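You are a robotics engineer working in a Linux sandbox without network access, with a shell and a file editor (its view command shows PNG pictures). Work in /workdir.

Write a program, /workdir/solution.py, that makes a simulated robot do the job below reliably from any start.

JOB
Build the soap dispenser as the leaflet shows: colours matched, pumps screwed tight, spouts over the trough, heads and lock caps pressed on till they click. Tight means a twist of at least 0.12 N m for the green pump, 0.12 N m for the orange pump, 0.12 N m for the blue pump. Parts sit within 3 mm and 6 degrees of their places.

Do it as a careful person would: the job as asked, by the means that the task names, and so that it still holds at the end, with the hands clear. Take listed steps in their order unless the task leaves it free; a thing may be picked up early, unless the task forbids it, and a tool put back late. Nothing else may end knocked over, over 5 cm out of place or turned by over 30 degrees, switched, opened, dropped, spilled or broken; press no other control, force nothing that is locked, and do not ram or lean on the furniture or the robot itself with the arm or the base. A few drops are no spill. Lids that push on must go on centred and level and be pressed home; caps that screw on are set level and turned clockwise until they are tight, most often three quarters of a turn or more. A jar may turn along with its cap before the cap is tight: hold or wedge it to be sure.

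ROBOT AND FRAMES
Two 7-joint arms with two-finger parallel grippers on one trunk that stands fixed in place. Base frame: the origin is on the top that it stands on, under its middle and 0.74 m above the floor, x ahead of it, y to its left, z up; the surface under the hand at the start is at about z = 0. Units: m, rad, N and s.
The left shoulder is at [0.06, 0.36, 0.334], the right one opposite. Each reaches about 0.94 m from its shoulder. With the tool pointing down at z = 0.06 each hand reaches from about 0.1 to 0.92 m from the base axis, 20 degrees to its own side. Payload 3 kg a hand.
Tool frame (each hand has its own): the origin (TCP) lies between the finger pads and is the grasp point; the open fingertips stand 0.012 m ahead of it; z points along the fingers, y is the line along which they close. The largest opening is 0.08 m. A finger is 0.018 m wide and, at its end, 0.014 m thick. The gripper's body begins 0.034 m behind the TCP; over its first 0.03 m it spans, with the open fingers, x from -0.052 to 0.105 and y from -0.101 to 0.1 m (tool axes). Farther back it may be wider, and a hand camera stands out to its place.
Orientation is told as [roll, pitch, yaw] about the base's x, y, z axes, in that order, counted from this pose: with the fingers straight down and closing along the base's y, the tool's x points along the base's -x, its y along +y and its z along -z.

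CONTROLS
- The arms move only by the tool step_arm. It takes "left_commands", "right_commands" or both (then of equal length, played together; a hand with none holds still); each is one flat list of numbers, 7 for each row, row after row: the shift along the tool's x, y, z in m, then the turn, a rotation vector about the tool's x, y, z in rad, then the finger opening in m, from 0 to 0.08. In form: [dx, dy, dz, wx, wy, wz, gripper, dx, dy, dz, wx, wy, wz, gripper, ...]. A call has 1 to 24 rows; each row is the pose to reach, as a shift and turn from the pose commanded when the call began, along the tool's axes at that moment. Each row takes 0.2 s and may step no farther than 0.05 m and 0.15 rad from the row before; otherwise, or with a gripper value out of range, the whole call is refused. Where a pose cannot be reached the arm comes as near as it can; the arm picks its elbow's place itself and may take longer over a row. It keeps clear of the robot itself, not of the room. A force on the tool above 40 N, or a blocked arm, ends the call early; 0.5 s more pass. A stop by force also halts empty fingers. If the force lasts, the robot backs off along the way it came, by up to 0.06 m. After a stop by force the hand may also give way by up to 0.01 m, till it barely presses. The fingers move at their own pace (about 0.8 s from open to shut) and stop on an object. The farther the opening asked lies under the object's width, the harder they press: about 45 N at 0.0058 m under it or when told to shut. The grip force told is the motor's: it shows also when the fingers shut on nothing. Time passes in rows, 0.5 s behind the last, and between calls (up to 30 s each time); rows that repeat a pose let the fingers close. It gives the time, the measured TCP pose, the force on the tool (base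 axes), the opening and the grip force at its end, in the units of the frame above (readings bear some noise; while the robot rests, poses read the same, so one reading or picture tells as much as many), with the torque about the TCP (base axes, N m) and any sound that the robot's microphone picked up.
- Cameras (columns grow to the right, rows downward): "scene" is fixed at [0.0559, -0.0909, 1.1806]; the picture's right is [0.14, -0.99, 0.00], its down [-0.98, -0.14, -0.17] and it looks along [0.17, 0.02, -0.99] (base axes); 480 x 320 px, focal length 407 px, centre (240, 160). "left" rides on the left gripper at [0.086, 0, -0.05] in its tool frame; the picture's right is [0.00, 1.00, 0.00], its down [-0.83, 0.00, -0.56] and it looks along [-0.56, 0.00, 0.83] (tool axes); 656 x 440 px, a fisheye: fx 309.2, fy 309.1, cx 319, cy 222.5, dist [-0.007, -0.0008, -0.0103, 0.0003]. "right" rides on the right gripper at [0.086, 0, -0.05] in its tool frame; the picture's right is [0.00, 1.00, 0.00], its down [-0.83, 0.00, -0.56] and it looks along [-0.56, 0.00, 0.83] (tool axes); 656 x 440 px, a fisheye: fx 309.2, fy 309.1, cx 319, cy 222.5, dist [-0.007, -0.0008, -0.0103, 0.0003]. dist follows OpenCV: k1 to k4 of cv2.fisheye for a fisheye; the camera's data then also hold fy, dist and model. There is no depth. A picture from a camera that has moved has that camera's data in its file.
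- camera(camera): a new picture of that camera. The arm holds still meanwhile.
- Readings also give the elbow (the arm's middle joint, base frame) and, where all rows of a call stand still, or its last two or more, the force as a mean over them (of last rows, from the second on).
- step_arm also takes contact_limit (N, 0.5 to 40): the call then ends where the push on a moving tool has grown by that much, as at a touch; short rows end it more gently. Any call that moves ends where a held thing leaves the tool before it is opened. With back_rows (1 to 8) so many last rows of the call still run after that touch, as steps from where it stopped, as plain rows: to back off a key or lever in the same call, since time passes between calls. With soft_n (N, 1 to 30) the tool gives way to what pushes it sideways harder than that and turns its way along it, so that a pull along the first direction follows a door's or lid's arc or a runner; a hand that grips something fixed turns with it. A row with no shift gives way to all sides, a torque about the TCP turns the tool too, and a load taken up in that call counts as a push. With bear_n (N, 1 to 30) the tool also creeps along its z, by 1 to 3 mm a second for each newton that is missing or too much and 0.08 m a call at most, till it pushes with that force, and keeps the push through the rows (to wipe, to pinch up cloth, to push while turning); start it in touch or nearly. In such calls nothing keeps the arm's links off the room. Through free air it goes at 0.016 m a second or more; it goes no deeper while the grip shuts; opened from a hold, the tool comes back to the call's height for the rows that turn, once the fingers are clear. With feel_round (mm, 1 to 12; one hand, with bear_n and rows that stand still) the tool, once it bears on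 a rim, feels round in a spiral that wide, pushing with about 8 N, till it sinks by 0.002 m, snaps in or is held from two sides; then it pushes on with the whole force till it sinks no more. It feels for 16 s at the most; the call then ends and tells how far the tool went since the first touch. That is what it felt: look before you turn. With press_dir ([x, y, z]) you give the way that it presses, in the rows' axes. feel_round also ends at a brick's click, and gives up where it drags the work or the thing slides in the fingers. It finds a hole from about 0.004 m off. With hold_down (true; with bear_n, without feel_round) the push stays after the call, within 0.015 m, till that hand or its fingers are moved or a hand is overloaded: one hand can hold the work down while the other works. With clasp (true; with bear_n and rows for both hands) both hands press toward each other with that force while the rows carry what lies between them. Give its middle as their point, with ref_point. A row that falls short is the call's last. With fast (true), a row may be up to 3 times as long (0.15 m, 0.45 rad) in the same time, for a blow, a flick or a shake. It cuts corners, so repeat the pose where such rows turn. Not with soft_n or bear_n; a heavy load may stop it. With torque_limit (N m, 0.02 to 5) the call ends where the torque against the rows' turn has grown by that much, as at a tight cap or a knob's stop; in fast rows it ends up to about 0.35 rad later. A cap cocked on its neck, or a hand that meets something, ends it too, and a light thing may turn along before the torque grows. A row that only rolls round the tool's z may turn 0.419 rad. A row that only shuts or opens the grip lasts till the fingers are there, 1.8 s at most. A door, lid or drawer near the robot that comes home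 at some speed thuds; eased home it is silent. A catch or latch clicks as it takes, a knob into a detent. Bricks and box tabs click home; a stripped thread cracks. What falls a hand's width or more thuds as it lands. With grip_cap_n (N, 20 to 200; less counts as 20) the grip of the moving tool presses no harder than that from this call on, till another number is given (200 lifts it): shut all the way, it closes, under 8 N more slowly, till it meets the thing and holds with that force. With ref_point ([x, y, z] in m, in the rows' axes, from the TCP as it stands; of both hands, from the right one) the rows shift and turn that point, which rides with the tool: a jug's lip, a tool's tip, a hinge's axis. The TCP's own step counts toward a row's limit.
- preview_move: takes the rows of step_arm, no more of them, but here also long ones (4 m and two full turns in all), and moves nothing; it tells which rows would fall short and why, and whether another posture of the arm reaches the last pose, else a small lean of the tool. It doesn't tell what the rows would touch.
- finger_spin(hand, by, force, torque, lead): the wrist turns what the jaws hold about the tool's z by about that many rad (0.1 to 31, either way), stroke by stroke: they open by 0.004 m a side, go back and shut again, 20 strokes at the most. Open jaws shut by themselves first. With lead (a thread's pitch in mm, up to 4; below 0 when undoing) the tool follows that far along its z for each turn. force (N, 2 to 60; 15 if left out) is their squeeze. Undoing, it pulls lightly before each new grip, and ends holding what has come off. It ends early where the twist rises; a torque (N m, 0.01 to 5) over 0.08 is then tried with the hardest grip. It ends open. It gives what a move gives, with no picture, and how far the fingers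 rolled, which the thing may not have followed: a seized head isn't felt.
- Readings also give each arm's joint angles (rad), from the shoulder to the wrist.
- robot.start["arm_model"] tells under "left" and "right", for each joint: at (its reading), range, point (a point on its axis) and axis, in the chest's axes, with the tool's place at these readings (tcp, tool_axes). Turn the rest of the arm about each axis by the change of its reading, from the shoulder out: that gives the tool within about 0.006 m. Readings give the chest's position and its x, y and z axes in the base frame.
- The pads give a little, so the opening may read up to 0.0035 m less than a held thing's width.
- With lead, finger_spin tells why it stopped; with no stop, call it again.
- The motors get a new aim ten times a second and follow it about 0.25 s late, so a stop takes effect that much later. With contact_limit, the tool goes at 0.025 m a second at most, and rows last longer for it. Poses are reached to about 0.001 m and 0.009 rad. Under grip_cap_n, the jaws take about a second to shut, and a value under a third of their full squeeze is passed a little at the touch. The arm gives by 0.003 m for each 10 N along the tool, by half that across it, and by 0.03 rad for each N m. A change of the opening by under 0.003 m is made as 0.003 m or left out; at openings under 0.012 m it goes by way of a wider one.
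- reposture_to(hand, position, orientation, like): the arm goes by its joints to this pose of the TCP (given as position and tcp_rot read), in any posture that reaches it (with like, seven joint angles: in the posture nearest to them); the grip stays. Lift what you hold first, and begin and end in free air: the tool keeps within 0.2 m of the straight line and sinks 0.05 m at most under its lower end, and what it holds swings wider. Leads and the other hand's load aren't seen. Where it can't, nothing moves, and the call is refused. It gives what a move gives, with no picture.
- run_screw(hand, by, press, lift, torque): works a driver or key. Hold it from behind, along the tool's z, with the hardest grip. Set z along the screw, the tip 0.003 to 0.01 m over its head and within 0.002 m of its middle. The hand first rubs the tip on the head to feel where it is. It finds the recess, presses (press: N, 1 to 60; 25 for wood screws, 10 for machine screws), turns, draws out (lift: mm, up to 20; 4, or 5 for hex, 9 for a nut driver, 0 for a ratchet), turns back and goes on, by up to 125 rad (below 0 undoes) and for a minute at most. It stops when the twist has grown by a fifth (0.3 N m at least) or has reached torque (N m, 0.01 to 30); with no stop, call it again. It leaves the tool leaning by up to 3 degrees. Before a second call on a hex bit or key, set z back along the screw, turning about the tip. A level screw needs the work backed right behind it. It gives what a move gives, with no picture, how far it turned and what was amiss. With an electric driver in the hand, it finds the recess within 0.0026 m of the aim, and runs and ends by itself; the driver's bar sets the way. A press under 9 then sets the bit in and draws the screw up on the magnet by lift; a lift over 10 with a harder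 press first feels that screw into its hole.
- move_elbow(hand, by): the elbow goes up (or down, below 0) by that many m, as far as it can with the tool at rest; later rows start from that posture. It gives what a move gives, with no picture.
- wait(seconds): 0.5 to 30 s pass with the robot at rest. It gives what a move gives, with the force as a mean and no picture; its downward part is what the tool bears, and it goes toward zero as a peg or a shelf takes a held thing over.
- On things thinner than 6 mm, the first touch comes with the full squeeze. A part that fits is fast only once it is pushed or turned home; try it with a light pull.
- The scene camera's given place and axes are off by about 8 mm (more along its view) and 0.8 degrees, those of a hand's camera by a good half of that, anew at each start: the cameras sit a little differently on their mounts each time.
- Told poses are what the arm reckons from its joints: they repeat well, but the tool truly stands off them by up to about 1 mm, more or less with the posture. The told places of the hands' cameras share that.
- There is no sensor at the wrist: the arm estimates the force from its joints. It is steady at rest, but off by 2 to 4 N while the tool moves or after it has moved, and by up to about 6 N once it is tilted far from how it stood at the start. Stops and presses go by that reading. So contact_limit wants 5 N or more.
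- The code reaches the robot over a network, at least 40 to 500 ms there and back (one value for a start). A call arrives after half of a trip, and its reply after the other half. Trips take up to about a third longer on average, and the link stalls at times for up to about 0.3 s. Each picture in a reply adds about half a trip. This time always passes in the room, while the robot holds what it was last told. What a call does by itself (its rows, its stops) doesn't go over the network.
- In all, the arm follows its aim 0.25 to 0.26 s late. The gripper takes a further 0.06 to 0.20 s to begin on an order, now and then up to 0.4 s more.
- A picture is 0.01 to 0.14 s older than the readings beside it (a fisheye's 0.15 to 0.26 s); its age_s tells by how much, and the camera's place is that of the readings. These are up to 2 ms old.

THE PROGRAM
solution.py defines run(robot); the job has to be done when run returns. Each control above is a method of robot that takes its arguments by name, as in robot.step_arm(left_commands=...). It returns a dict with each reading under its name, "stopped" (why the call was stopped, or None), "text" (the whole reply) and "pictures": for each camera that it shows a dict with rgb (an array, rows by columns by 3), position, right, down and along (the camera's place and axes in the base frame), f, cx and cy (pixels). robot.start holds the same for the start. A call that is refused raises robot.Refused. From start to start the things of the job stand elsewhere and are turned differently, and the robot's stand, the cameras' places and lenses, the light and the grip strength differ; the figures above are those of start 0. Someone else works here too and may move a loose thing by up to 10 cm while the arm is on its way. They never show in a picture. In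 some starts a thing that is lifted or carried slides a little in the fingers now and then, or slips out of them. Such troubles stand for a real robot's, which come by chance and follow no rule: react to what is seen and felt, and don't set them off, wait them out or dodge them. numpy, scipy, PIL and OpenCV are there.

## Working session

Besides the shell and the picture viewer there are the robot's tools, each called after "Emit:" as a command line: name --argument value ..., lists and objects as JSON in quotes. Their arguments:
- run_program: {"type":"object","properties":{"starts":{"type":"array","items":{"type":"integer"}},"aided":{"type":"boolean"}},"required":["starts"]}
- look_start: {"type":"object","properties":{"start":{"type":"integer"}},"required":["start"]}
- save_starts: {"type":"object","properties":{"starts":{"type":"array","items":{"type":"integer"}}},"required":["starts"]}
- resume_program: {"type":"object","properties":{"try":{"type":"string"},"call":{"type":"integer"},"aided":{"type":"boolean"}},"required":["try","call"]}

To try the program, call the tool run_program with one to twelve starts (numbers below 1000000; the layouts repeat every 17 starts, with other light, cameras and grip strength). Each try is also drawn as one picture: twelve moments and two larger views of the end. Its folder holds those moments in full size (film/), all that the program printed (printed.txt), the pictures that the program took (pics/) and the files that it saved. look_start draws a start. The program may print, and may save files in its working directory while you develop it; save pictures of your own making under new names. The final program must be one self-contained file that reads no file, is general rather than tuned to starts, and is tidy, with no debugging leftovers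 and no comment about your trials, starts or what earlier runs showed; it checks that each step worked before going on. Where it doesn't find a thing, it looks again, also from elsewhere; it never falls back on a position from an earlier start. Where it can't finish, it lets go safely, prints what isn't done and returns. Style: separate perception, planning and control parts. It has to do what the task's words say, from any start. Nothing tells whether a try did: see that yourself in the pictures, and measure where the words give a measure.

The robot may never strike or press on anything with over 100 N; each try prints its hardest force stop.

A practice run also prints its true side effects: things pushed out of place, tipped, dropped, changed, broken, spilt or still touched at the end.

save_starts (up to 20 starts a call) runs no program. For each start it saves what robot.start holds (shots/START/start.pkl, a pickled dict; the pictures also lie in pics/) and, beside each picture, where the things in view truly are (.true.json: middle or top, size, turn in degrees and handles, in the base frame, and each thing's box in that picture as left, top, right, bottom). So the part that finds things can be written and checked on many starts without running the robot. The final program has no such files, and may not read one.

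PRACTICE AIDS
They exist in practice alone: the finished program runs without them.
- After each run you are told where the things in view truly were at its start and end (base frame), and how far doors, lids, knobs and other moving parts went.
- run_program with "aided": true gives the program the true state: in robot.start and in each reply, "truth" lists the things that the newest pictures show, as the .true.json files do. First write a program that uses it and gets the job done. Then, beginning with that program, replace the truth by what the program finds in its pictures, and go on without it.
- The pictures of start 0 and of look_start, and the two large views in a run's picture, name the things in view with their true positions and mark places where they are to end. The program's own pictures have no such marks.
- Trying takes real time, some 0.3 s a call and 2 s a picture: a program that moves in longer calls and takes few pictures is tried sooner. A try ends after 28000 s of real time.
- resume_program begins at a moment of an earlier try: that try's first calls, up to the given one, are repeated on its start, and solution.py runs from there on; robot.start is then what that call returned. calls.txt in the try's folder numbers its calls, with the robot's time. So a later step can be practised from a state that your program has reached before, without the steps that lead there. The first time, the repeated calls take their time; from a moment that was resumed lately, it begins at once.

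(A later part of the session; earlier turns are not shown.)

```bash
cd /workdir; wc -l src/*.py; cat mk.sh
```

```text
   103 src/a_geom.py
   195 src/b_shape.py
   101 src/c_arm.py
   246 src/d_kit.py
   278 src/e_view.py
   360 src/f_find.py
   483 src/g_plan.py
   197 src/h_control.py
    94 src/i_scout.py
   304 src/j_job.py
  2361 total
#!/bin/sh
# usage: mk.sh [dev files...]
cd /workdir; { for f in src/*.py; do cat $f; printf '\n\n'; done; for f in "$@"; do cat $f; done; } > solution.py
```

```bash
cd /workdir; cat src/a_geom.py src/b_shape.py src/c_arm.py
```

```text
"""Builds the three-bottle soap dispenser of the leaflet with two arms and their hand cameras.

Parts of the program: geometry, shapes of the kit, perception, planning, control, and the job itself.
All lengths are in metres, all poses are 4 x 4 matrices in the base frame unless said otherwise.
"""
import copy
import functools
import itertools
import math
from dataclasses import dataclass, field, replace

import cv2
import numpy as np
from scipy import ndimage
from scipy.sparse import csgraph
from scipy.spatial.transform import Rotation

HANDS = ("left", "right")
OTHER = {"left": "right", "right": "left"}
COLOURS = ("green", "orange", "blue")
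MM = 0.001
RANDOM = np.random.default_rng(0)


# ======================================================================================
# Geometry
# ======================================================================================

def pose(shift=(0, 0, 0), turn=(0, 0, 0)):
    """Pose from a shift and a rotation vector."""
    matrix = np.eye(4)
    matrix[:3, :3] = cv2.Rodrigues(np.array(turn, float))[0]
    matrix[:3, 3] = shift
    return matrix


def planar(x=0.0, y=0.0, z=0.0, yaw=0.0):
    return pose((x, y, z), (0, 0, yaw))


def inverse(matrix):
    result = np.eye(4)
    result[:3, :3] = matrix[:3, :3].T
    result[:3, 3] = -matrix[:3, :3].T @ matrix[:3, 3]
    return result


def apply(matrix, points):
    return np.asarray(points) @ matrix[:3, :3].T + matrix[:3, 3]


def shifted(matrix, shift):
    result = matrix.copy()
    result[:3, 3] += shift
    return result


def raised(matrix, height):
    return shifted(matrix, (0, 0, height))


def turn_of(matrix):
    return Rotation.from_matrix(matrix[:3, :3]).as_rotvec()


def yaw_of(matrix):
    return math.atan2(matrix[1, 0], matrix[0, 0])


def tilt_of(matrix):
    return math.acos(min(1.0, matrix[2, 2]))


def wrap(angle, period=2 * math.pi):
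    return (angle + period / 2) % period - period / 2


def distance(a, b):
    return float(np.linalg.norm(a[:3, 3] - b[:3, 3]))


def angle_between(a, b):
    return math.acos(max(-1.0, min(1.0, (np.sum(a[:3, :3] * b[:3, :3]) - 1) / 2)))


def between(a, b, shares):
    """The poses that lie the given shares of the straight way from a to b."""
    turn, shift = turn_of(inverse(a) @ b), b[:3, 3] - a[:3, 3]
    return [shifted(a @ pose(turn=share * turn), share * shift) for share in shares]


def spread(x=0.0, y=0.0, z=0.0, roll=0.0, pitch=0.0, yaw=0.0):
    """How far a pose may be off, in millimetres and degrees."""
    return np.r_[MM * np.array([x, y, z]), np.radians([roll, pitch, yaw])]


def unit(vectors):
    return vectors / (np.linalg.norm(vectors, axis=-1, keepdims=True) + 1e-12)


TOOL_DOWN = pose(turn=(0, math.pi, 0))


class Boxes:
    """A batch of oriented boxes."""

    def __init__(self, poses, halves):
        self.poses = np.asarray(poses, float)
        self.halves = np.broadcast_to(halves, self.poses.shape[:-2] + (3,))

    @classmethod
    def spanning(cls, spans):
        """Boxes along the axes, each given by its ranges in x, y and z."""
        spans = np.array(spans, float).reshape(-1, 3, 2)
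        poses = np.tile(np.eye(4), (len(spans), 1, 1))
        poses[:, :3, 3] = spans.mean(2)
        return cls(poses, np.ptp(spans, axis=2) / 2)

    @classmethod
    def joined(cls, batches):
        return cls(np.concatenate([batch.poses for batch in batches]),
                   np.concatenate([batch.halves for batch in batches]))

    def __getitem__(self, index):
        return Boxes(self.poses[index], self.halves[index])

    def at(self, poses):
        """The boxes carried to a pose, or to each of many."""
        return Boxes(poses[..., None, :, :] @ self.poses, self.halves)

    def grown(self, margin):
        return Boxes(self.poses, self.halves + margin)

    def corners(self):
        local = np.array(list(itertools.product((-1, 1), repeat=3))) * self.halves[:, None]
        return local @ self.poses[:, :3, :3].swapaxes(1, 2) + self.poses[:, None, :3, 3]

    def bounds(self):
        reach = (np.abs(self.poses[..., :3, :3]) @ self.halves[..., None])[..., 0]
        return self.poses[..., :3, 3] - reach, self.poses[..., :3, 3] + reach

    def gaps_to_points(self, points):
        """Distance of each point from each box; the boxes are on the last axis."""
        local = (points[..., None, :, :] - self.poses[..., None, :3, 3]) @ self.poses[..., :3, :3]
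        return np.linalg.norm(np.maximum(np.abs(local) - self.halves[..., None, :], 0), axis=-1).swapaxes(-1, -2)

    def gaps_to(self, others, enough):
        """Least gap between each of these boxes and the others, by separating axes; capped at enough."""
        mine = Boxes(self.poses.reshape(-1, 4, 4), self.halves.reshape(-1, 3))
        (low, high), (other_low, other_high) = mine.bounds(), others.bounds()
        near = np.flatnonzero(np.all((other_low < high.max(0) + enough) & (other_high > low.min(0) - enough), 1))
        i, j = np.nonzero(np.all((other_low[near] < high[:, None] + enough)
                                 & (other_high[near] > low[:, None] - enough), 2))
        a, b = mine[i], others[near[j]]
        axes_a, axes_b = a.poses[:, :3, :3], b.poses[:, :3, :3]
        crossed = np.cross(axes_a[..., None], axes_b[:, :, None], axis=1).reshape(-1, 3, 9)
        axes = unit(np.concatenate([axes_a, axes_b, crossed], 2).swapaxes(1, 2))
        apart = (np.abs(axes @ (b.poses[:, :3, 3:] - a.poses[:, :3, 3:]))
                 - np.abs(axes @ axes_a) @ a.halves[..., None] - np.abs(axes @ axes_b) @ b.halves[..., None])[..., 0]
        gaps = np.full(len(low), enough, float)
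        np.minimum.at(gaps, i, np.where(np.linalg.norm(axes, axis=2) > 0.5, apart, -1).max(1, initial=-1))
        return gaps.reshape(self.poses.shape[:-2])

    def depths(self, eye, rays):
        """How far each ray runs from the eye to the first box, and whether it comes in through a top face."""
        axes = self.poses[:, :3, :3]
        start = np.einsum("bij,bi->bj", axes, eye - self.poses[:, :3, 3])[:, :, None]
        pace = 1 / (axes.swapaxes(1, 2) @ rays.T + 1e-12)
        middle, half = -start * pace, self.halves[:, :, None] * np.abs(pace)
        enter = middle - half
        near = enter.max(1)
        return near, (middle + half).min(1), enter[:, 2] >= near


class Shape:
    """A rigid thing of boxes and upright cylinders, with the edges that show in a picture. Built in millimetres."""

    def __init__(self, spacing=2.0):
        self.spacing = spacing * MM
        self.spans = []
        self.cylinders = []
        self.holes = []
        self.plain = []
        self.points = np.zeros((0, 3))
        self.tangents = np.zeros((0, 3))

    def _add(self, points, tangents):
        self.points = np.vstack([self.points, points])
        self.tangents = np.vstack([self.tangents, tangents])

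    def line(self, a, b):
        a, b = MM * np.array(a), MM * np.array(b)
        count = max(3, round(np.linalg.norm(b - a) / self.spacing))
        share = (np.arange(count)[:, None] + 1) / (count + 1)
        self._add(a + share * (b - a), np.tile(unit(b - a), (count, 1)))

    def circle(self, x, y, z, radius):
        count = max(16, round(2 * math.pi * radius * MM / self.spacing))
        angles = np.arange(count) * 2 * math.pi / count
        cos, sin, zero = np.cos(angles), np.sin(angles), np.zeros(count)
        self._add(MM * np.c_[x + radius * cos, y + radius * sin, zero + z], np.c_[-sin, cos, zero])

    def rectangle(self, x, y, z, length, width):
        corners = [(x + i * length / 2, y + j * width / 2, z) for i, j in ((1, 1), (-1, 1), (-1, -1), (1, -1))]
        for a, b in zip(corners, corners[1:] + corners[:1]):
            self.line(a, b)
        return corners

    def solid(self, x, y, low, high, length, width):
        self.spans.append(MM * np.array([(x - length / 2, x + length / 2), (y - width / 2, y + width / 2), (low, high)]))
        return self

    def box(self, x, y, low, high, length, width):
        for a, b in zip(self.rectangle(x, y, low, length, width), self.rectangle(x, y, high, length, width)):
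            self.line(a, b)
        return self.solid(x, y, low, high, length, width)

    def frame(self, x, y, low, high, length, width, wall):
        """Four walls round an opening of the given length and width."""
        for side in (-1, 1):
            self.solid(x + side * (length + wall) / 2, y, low, high, wall, width + 2 * wall)
            self.solid(x, y + side * (width + wall) / 2, low, high, length, wall)
        self.rectangle(x, y, high, length, width)
        self.rectangle(x, y, high, length + 2 * wall, width + 2 * wall)
        return self

    def cylinder(self, x, y, low, high, radius, foot=True, plain=False):
        """An upright cylinder; a plain one does not have the colour of the thing."""
        self.cylinders.append(MM * np.array([x, y, radius, low, high]))
        self.plain.append(plain)
        for z in (low, high)[not foot:]:
            self.circle(x, y, z, radius)
        return self

    def hole(self, x, y, low, high, radius):
        self.holes.append(MM * np.array([x, y, radius, low]))
        self.circle(x, y, high, radius)
        return self

    def boxes(self):
        return Boxes.spanning(self.spans)

    def hull(self):
        """Boxes that cover the whole thing."""
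        return Boxes.spanning(self.spans + [((x - r, x + r), (y - r, y + r), (low, high))
                                            for x, y, r, low, high in self.cylinders])

    def outline(self):
        """One box round the whole thing."""
        low, high = self.hull.bounds()
        return Boxes.spanning(np.c_[low.min(0), high.max(0)])

    def edges(self, eye):
        """Edge points and their tangents as seen from eye, the flanks of the cylinders included."""
        points, tangents = [self.points], [self.tangents]
        for x, y, radius, low, high in self.cylinders:
            away = math.hypot(eye[0] - x, eye[1] - y)
            if away > 1.3 * radius:
                count = max(1, round((high - low) / self.spacing))
                heights = low + (np.arange(count) + 0.5) * (high - low) / count
                for side in (-1, 1):
                    angle = math.atan2(eye[1] - y, eye[0] - x) + side * math.acos(radius / away)
                    foot = (x + radius * math.cos(angle), y + radius * math.sin(angle))
                    points.append(np.c_[np.tile(foot, (count, 1)), heights])
                    tangents.append(np.tile((0.0, 0.0, 1.0), (count, 1)))
        return np.vstack(points), np.vstack(tangents)

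    def cast(self, eye, rays):
        """Depth of the first surface that each ray meets, whether it faces up and whether it has the thing's colour."""
        def within_circle(x, y, radius):
            dx, dy = eye[0] - x, eye[1] - y
            a = rays[:, 0] ** 2 + rays[:, 1] ** 2 + 1e-12
            b = dx * rays[:, 0] + dy * rays[:, 1]
            square = b * b - a * (dx * dx + dy * dy - radius * radius)
            root = np.sqrt(np.maximum(square, 0))
            return np.where(square > 0, (-b - root) / a, np.inf), np.where(square > 0, (-b + root) / a, -np.inf)

        def at_height(z):
            return (z - eye[2]) / (rays[:, 2] + 1e-12)

        crossings = [self.boxes.depths(eye, rays)]
        for x, y, radius, low, high in self.cylinders:
            enter, leave = within_circle(x, y, radius)
            first, last = np.sort([at_height(low), at_height(high)], axis=0)
            crossings.append((np.maximum(enter, first), np.minimum(leave, last), first >= enter))
        near, far, on_top = (np.vstack(column) for column in zip(*crossings))
        for x, y, radius, low in self.holes:
            enter, leave = within_circle(x, y, radius)
            leave = np.minimum(leave, np.where(at_height(low) > 0, at_height(low), np.inf))
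            inside = (enter < near) & (near < leave)
            near, on_top = np.where(inside, leave, near), on_top & ~inside
        near = np.where((near < far) & (near > 0), near, np.inf)
        first, each = near.argmin(0), np.arange(len(rays))
        hit = np.isfinite(near[first, each])
        return near[first, each], hit & on_top[first, each], hit & ~np.array([False] * len(self.spans) + self.plain)[first]
# ======================================================================================
# Arm kinematics
# ======================================================================================

class Arm:
    """Kinematics of one seven-joint arm. Postures are arrays whose last axis holds the joint angles."""

    OFFSETS = (0, 0, 0, 0.0825, -0.0825, 0, 0.088)
    LENGTHS = (0.333, 0, 0.316, 0, 0.384, 0, 0)
    TWISTS = (0, -1, 1, 1, -1, 1, 1)
    READING_RANGE = np.array([(-2.862, -1.728, -2.862, 0.105, -2.862, -0.576, -3.647),
                              (2.862, 1.728, 2.862, 3.037, 2.862, 3.124, 2.077)])
    TOOL = planar(z=0.207, yaw=0.75 * math.pi)
    ZERO = np.array([0, 0, 0, 0, 0, math.pi, math.pi / 4])

    def __init__(self, hand):
        self.hand = hand
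        self.side = 1 if hand == "left" else -1
        self.base = planar(0.06, 0.36 * self.side, 0.001)
        self.signs = np.array([-self.side, 1, -self.side, -1, -self.side, -1, -self.side])
        self.low, self.high = np.sort(self.from_readings(self.READING_RANGE), axis=0)
        self.links = [pose((a, 0, 0), (twist * math.pi / 2, 0, 0)) @ planar(z=d)
                      for a, d, twist in zip(self.OFFSETS, self.LENGTHS, self.TWISTS)]

    def from_readings(self, readings):
        return self.signs * readings + self.ZERO

    def to_readings(self, posture):
        return self.signs * (posture - self.ZERO)

    def _joint(self, index, angles):
        turn = np.zeros(np.shape(angles) + (4, 4))
        turn[..., 0, 0] = turn[..., 1, 1] = np.cos(angles)
        turn[..., 1, 0] = np.sin(angles)
        turn[..., 0, 1] = -turn[..., 1, 0]
        turn[..., 2, 2] = turn[..., 3, 3] = 1
        return self.links[index] @ turn

    def frames(self, postures):
        """Poses of the base, the seven links and the tool."""
        frames = [np.broadcast_to(self.base, postures.shape[:-1] + (4, 4))]
        for index in range(7):
            frames.append(frames[-1] @ self._joint(index, postures[..., index]))
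        return np.stack(frames + [frames[-1] @ self.TOOL], -3)

    def tool(self, postures):
        return self.frames(postures)[..., -1, :, :]

    def slack(self, postures):
        """Distance of the joints from their nearest limit."""
        return np.minimum(postures - self.low, self.high - postures).min(-1)

    def postures(self, tool, samples=120):
        """A spread of all postures that reach the tool pose, in closed form for each angle of the last joint."""
        q7 = np.linspace(self.low[6], self.high[6], samples)
        wrist = inverse(self.base) @ tool @ inverse(self.TOOL) @ np.linalg.inv(self._joint(6, q7))
        shoulder = np.einsum("nij,ni->nj", wrist[:, :3, :3], (0, 0, self.LENGTHS[0]) - wrist[:, :3, 3])
        offset, upper, lower = self.OFFSETS[3], self.LENGTHS[2], self.LENGTHS[4]
        a, b = math.hypot(upper, offset), math.hypot(lower, offset)
        with np.errstate(invalid="ignore"):
            q4 = (np.arccos((a * a + b * b - np.sum(shoulder ** 2, 1)) / (2 * a * b)) - math.pi
                  - math.atan2(offset, upper) - math.atan2(offset, lower))
            across = offset - offset * np.cos(q4) - upper * np.sin(q4)
            along = -lower + offset * np.sin(q4) - upper * np.cos(q4)
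            spread = np.arccos(along / np.hypot(shoulder[:, 0], shoulder[:, 1]))
        found = []
        for sign in (-1, 1):
            q6 = (np.arctan2(shoulder[:, 0], shoulder[:, 1]) + sign * spread) % (2 * math.pi)
            forward = shoulder[:, 0] * np.cos(q6) - shoulder[:, 1] * np.sin(q6)
            q5 = np.arctan2(shoulder[:, 2] / across, forward / across)
            forearm = self._joint(3, q4) @ self._joint(4, q5) @ self._joint(5, q6)
            turn = wrist[:, :3, :3] @ forearm[:, :3, :3].transpose(0, 2, 1)
            for flip in (-1, 1):
                q1 = np.arctan2(flip * turn[:, 1, 2], flip * turn[:, 0, 2])
                q2 = flip * np.arccos(np.clip(turn[:, 2, 2], -1, 1))
                q3 = np.arctan2(flip * turn[:, 2, 1], -flip * turn[:, 2, 0])
                found.append(np.c_[q1, q2, q3, q4, q5, q6, q7])
        found = np.vstack(found)
        return found[self.slack(found) > 0]

    def jacobian(self, frames):
        axes, points = frames[..., 1:8, :3, 2], frames[..., 1:8, :3, 3]
        swing = np.cross(axes, frames[..., 8:, :3, 3] - points)
        return np.concatenate([swing, axes], -1).swapaxes(-1, -2)

    def follow(self, postures, tool):
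        """The nearest postures that reach a tool pose close by, and which of them got there."""
        for _ in range(5):
            frames = self.frames(postures)
            now = frames[..., -1, :, :]
            error = np.concatenate([tool[:3, 3] - now[..., :3, 3],
                                    np.cross(now[..., :3, :3], tool[:3, :3], axis=-2).sum(-1) / 2], -1)
            if np.abs(error).max() < 1e-5:
                break
            jacobian = self.jacobian(frames)
            square = jacobian @ jacobian.swapaxes(-1, -2) + 1e-5 * np.eye(6)
            postures = postures + (jacobian.swapaxes(-1, -2) @ np.linalg.solve(square, error[..., None]))[..., 0]
        return postures, np.abs(error).max(-1) < 1e-3


ARMS = {hand: Arm(hand) for hand in HANDS}
```

```bash
cd /workdir; cat src/d_kit.py
```

```text
# ======================================================================================
# The kit: shapes, grips and seats
# ======================================================================================

FINGER_AHEAD = 0.012
FINGER_HALF_WIDTH = 0.009
WIDEST = 0.08
TILTS = np.radians([0, 12, -12, 24, -24, 36, -36, 47, -47])
ROUGH = 4.0

GRIPPER_BODY = Boxes.spanning(MM * np.array([
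    ((-22, 22), (-103, 102), (-110, -34)), ((-32, 32), (-45, 45), (-126, -90)), ((-52, -20), (-17, 17), (-80, -45)),
    ((20, 85), (-8, 8), (-95, -62)), ((-22, 22), (-90, -40), (-145, -100))]))
CAMERA_BODY = Boxes.spanning(MM * np.array([((-26, 8.6), (-17, 17), (-25.5, -2))])).at(pose((0.086, 0, -0.05), (0, -0.594, 0)))
PALM = Boxes.joined([GRIPPER_BODY, CAMERA_BODY])


def fingers(opening):
    """Boxes round the two fingers in the tool's frame, from the tips to the knuckles."""
    steps = ((9, 0, 14.5, -7, 12), (10, 0, 20, -16, -7), (11, 0, 27, -34, -16))
    return Boxes.spanning([((-half * MM, half * MM), (side * (opening / 2 + inner * MM), side * (opening / 2 + outer * MM)),
                            (back * MM, front * MM)) for side in (-1, 1) for half, inner, outer, back, front in steps])


@dataclass(eq=False)
class Grip:
    """A way to hold a part."""
    tool: np.ndarray    # the tool's pose in the part's frame
    width: float        # between the pads
    cost: float
    drag: float         # the hand comes down that far to one side, and the closing fingers draw the part over

    @property
    def rough(self):
        """Good enough to bring the part out into the open, but not to fit it."""
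        return self.cost >= ROUGH

    @property
    def open(self):
        return min(WIDEST, max(self.width + 2 * abs(self.drag) + 0.01, 0.014))


def grips(tips, width, yaws, cost=0.0, xs=(0,), y=0.0, drags=(0,)):
    """Grips from above at each tilt, with the lowest corner of the fingers at the height tips. In mm and degrees."""
    def height(tilt):
        return tips * MM + FINGER_AHEAD * math.cos(tilt) + FINGER_HALF_WIDTH * abs(math.sin(tilt))

    return [Grip(planar(x * MM, y * MM, height(tilt), math.radians(yaw)) @ TOOL_DOWN @ pose(turn=(0, tilt, 0)),
                 width * MM, cost + 1.5 * abs(tilt), drag * MM) for x in xs for drag in drags for yaw in yaws for tilt in TILTS]


def edge_grips(cost, *leans):
    """Grips across the short edges of a plate that may lie flat; each by its tilt and by its height on the plate."""
    tools = [planar(0, 0, height * MM, math.pi / 2) @ TOOL_DOWN @ pose(turn=(0, math.radians(tilt), 0)) for tilt, height in leans]
    reaches = [FINGER_AHEAD * abs(tool[1, 2]) + FINGER_HALF_WIDTH * abs(tool[1, 0]) for tool in tools]
    return [Grip(shifted(tool, (0, np.sign(tool[1, 2]) * (MM - reach), 0)), 44 * MM, cost, 0.0) for tool, reach in zip(tools, reaches)]


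@dataclass(eq=False)
class Kind:
    """What is known of a kind of thing beforehand."""
    name: str
    shape: Shape
    turns: int = 2           # it looks the same after this share of a full turn
    grips: tuple = ()
    entry: float = 0.0       # how far it goes down into or over its seat
    proud: float = 0.0       # how far it stands over its seat before it is pressed or screwed home
    fall: float = 0.0        # how far over its seat it may be let go
    give: tuple = (0, 0, 3)  # how it may move between the fingers, as for spread
    lift: float = 0.004      # how far it has to rise to come free of where it is kept
    level: float = 0.0       # height in mm at which its outline from above is sought
    sure: float = 0.45       # support from which its fit is believed
    matte: bool = True       # its upward faces are brighter than its walls
    tint: str = "grey"       # of a thing without a colour of its own
    rests: tuple = (np.eye(4),)   # ways in which it may rest, over a point of the table
    twins: tuple = (0.0,)    # turns after which its outline from above may be mistaken for itself

    @property
    def symmetries(self):
        return [planar(yaw=2 * math.pi * step / self.turns) for step in range(self.turns)]


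BAYS = dict(zip(COLOURS, (-66, 0, 66)))
POSTS = (-113, 113)
DECK, FLOOR, POCKET_Y, SLOT_Y, RECESS_Y = 8.5, 10.2, 26.8, -9.5, -36.6
SHOULDER, BAR_THICKNESS = 82.3, 6.0
ROUND = 24
CLUTTER = 0.11      # height of the things that anybody may have moved


def resting(height, roll=0):
    return pose((0, 0, height * MM), (math.radians(roll), 0, 0))


def stand_shape():
    shape = Shape(4.0).box(0, 0, 0, DECK, 253, 121.2).frame(0, RECESS_Y, DECK, 13.9, 193.2, 34.6, 2.2)
    for x in BAYS.values():
        shape.frame(x, POCKET_Y, DECK, 29.6, 47.6, 47.6, 3.1).frame(x, SLOT_Y, DECK, 19.5, 45.5, 5, 3.3)
    for x in POSTS:
        shape.cylinder(x, POCKET_Y, DECK, 106.6, 3.6, foot=False, plain=True)
    return shape


def bar_shape():
    shape = Shape(3.0).box(0, 0, 0, 6.7, 248.4, 46.3)
    for x, radius in [(x, 12.9) for x in BAYS.values()] + [(x, 4.4) for x in POSTS]:
        shape.hole(x, 0, -50, 6.7, radius)
    return shape


STAND = Kind("stand", stand_shape(), turns=1, level=6, twins=(0, math.pi))
FLAT = resting(2, 90)
RIGHTING = edge_grips(ROUGH, (57, 24.5), (-39, 28.5))     # they take a flat plate and leave it standing
PLATE = Kind("name plate", Shape(1.5).box(0, 0, 0.3, 32.3, 43.4, 4), entry=0.0107, fall=0.004, give=(3, 0, 4, 0, 5), lift=0.008,
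             level=27, rests=(resting(0), FLAT),
             grips=grips(17.5, 4, [0]) + grips(22.8, 4, [0], 0.8) + grips(17.5, 4, [0], 1, xs=(-14, 14)) + grips(22.8, 44, [90], 2)
             + RIGHTING + edge_grips(ROUGH + 2, (90, 16), (-90, 16), (72, 14), (-72, 14)))
TROUGH = Kind("trough", Shape(3.0).frame(0, 0, 0, 16.9, 184.6, 26.5, 2.85).solid(0, 0, 0, 2, 185, 27), entry=0.005,
              give=(3, 0, 4, 0, 4, 0.3), level=9,
              grips=grips(5.2, 2.7, [0, 180], y=-14.65) + grips(5.2, 2.7, [0, 180], 1, xs=(-45, 45), y=-14.65)
              + grips(5.2, 2.7, [90], 2, xs=(-93.65, 93.65)) + grips(3, 32, [0], ROUGH, xs=(0, -45, 45, -80, 80)))
BOTTLE = Kind("bottle", Shape().box(0, 0, 0.7, 81.5, 44.6, 44.6).cylinder(0, 0, 81.5, 102, 11.6).hole(0, 0, 10, 102, 8.7),
              turns=4, entry=0.0208, level=42, twins=(0, 0.5, -0.5),
              grips=grips(70, 46, [0]) + grips(85, 23.2, [0, 22, 45, 68], ROUGH))
BAR = Kind("lock bar", bar_shape(), entry=0.0202, fall=0.0065, give=(3, 0, 4, 0, 5, 0.3), level=3, rests=(resting(0), resting(12)),
           grips=grips(-5, 46, [0]) + grips(1, 46, [0], 0.8) + grips(-4, 46, [0], ROUGH, xs=(0, -45, 45), drags=(0, -13, 13))
           + grips(1, 46, [0], ROUGH + 1, xs=(0, -45, 45), drags=(0, -13, 13)))
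CAP = Kind("lock cap", Shape(1.2).cylinder(0, 0, 0, 15.4, 9.45).cylinder(0, 0, 15.4, 19.1, 6.6, foot=False, plain=True),
           turns=ROUND, entry=0.0105, proud=0.002, level=18, sure=0.6, matte=False,
           grips=grips(3, 19, [0]) + grips(8, 19, [0], ROUGH) + grips(6, 19, [0], ROUGH + 0.5, drags=(-25, 25)))
PUMP = Kind("pump", Shape(1.5).cylinder(0, 0, 0, 19, 16).cylinder(0, 0, 19, 25, 7.3)
            .cylinder(0, 0, 25, 36.5, 3.5, plain=True).cylinder(0, 0, -66, 0, 2.6, plain=True),
            turns=ROUND, entry=0.08, proud=0.0065, lift=0.068, level=9, rests=(resting(90),), grips=grips(3, 32, [0]))
HEAD = Kind("pump head", Shape(1.5).cylinder(0, 0, 0, 14, 10.3).cylinder(0, 0, 14, 19.5, 11.5)
            .box(0, -30.5, 13.2, 19.3, 6.6, 41), turns=1, entry=0.0115, proud=0.005, give=(0, 0, 2, 0, 0, 6), lift=0.01, level=15,
            rests=(resting(0), resting(8), resting(7.5, 22)),
            grips=grips(3, 23, [90, -90]) + grips(9, 23, [90, -90], 0.6) + grips(6, 23, [65, 115, -65, -115], 1.2)
            + grips(9, 62.5, [0, 180], ROUGH, y=-19.75) + grips(9, 6.6, [90, -90], ROUGH + 0.5, y=-30)
            + grips(6, 23, [90, -90], ROUGH + 0.5, drags=(-23, 23)))

HOLDER_SLOTS = [planar(x, 0, 0.006) for x in (-0.07, 0, 0.07)]
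HOLDER = Kind("plate holder", Shape(3.0).box(0, 0, 0, 13, 201, 40), level=9, tint="wood")
RACK = Kind("pump rack", Shape(3.0).box(0, 0, 82, 90, 210, 52).box(0, 0, 0, 7, 210, 72)
            .solid(-101, 0, 7, 82, 8, 52).solid(101, 0, 7, 82, 8, 52), level=45, tint="wood")
CRADLE = Kind("bar rest", Shape().solid(0, 0, 0, 6, 200, 30).solid(-93, 0, 0, 12, 14, 72).solid(93, 0, 0, 12, 14, 72))
BOARD = Kind("head board", Shape(3.0).box(0, 0, 0, 8, 200, 40).solid(-70, 0, 8, 16, 6, 6).solid(0, 0, 8, 16, 6, 6)
             .solid(70, 0, 8, 16, 6, 6), level=6, tint="wood")
LEAFLET = Kind("leaflet", Shape(8.0).box(0, 153, -1, 0, 420, 306).solid(0, 158, -100, -8, 410, 286), turns=1, matte=False,
               rests=(resting(0, 62),))


@dataclass(eq=False)
class Thing:
    """One thing on the table, what it rests on, and for a part of the kit its seat in the stand's frame."""
    kind: Kind
    colour: str = ""
    seat: np.ndarray = None
    pose: np.ndarray = None
    on: "Thing" = None
    in_hand: bool = False
    askew: bool = False                         # it has fallen, and may lie any way
    fast: bool = False                          # pressed home or screwed tight
    failed: set = field(default_factory=set)    # the hands and grips with which it could not be taken

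    def __str__(self):
        return f"{self.colour} {self.kind.name}".strip()

    @property
    def seated(self):
        return self.on is not None and self.on.kind is STAND

    @property
    def tint(self):
        return self.colour or self.kind.tint

    @property
    def loose(self):
        return self.pose is not None and not self.seated and not self.in_hand

    @property
    def done(self):
        return self.seated and (self.fast or not self.kind.proud)

    @property
    def hull(self):
        return self.kind.shape.hull.at(self.pose)


def alike(part, place):
    return [place @ turn for turn in part.kind.symmetries]


def kit():
    """The parts in the leaflet's order."""
    def part(kind, x, y, z, colour=""):
        return Thing(kind, colour, planar(x * MM, y * MM, z * MM))

    def one_in_each_bay(kind, y, z):
        return [part(kind, x, y, z, colour) for colour, x in BAYS.items()]

    bar_top = FLOOR + SHOULDER + BAR_THICKNESS
    return (one_in_each_bay(PLATE, SLOT_Y, FLOOR) + [part(TROUGH, 0, RECESS_Y, FLOOR)]
            + one_in_each_bay(BOTTLE, POCKET_Y, FLOOR) + [part(BAR, 0, POCKET_Y, FLOOR + SHOULDER)]
            + [part(CAP, x, POCKET_Y, bar_top + 0.3) for x in POSTS]
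            + one_in_each_bay(PUMP, POCKET_Y, bar_top + 1.8) + one_in_each_bay(HEAD, POCKET_Y, bar_top + 28.5))


class World:
    """Everything that is known about the table, the things on it and the two arms."""

    def __init__(self):
        self.parts = kit()
        self.fixtures = [Thing(kind) for kind in (STAND, LEAFLET, RACK, HOLDER, BOARD, CRADLE)]
        self.stand, self.leaflet, self.rack, self.holder, self.board, self.cradle = self.fixtures
        self.table = None
        self.room = None
        self.postures = {}

    @property
    def things(self):
        return [thing for thing in self.fixtures + self.parts if thing.pose is not None and not thing.in_hand]

    def besides(self, *things):
        return [thing for thing in self.things if thing not in things]

    @property
    def seated(self):
        return [part for part in self.parts if part.seated]

    def of_kind(self, kind):
        return [thing for thing in self.fixtures + self.parts if thing.kind is kind]

    def part(self, kind, colour=""):
        return next(part for part in self.of_kind(kind) if part.colour == colour)

    def goal(self, part, like=None):
        """The part's pose in its seat; of those that look the same, the one nearest to the given pose."""
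        goals = alike(part, self.stand.pose @ part.seat)
        return goals[0] if like is None else min(goals, key=lambda goal: angle_between(goal, like))

    def move(self, thing, place):
        """Moves a thing, and with it whatever rests on it."""
        for rider in self.parts:
            if rider.on is thing and thing.pose is not None:
                rider.pose = place @ inverse(thing.pose) @ rider.pose
        thing.pose = place
```

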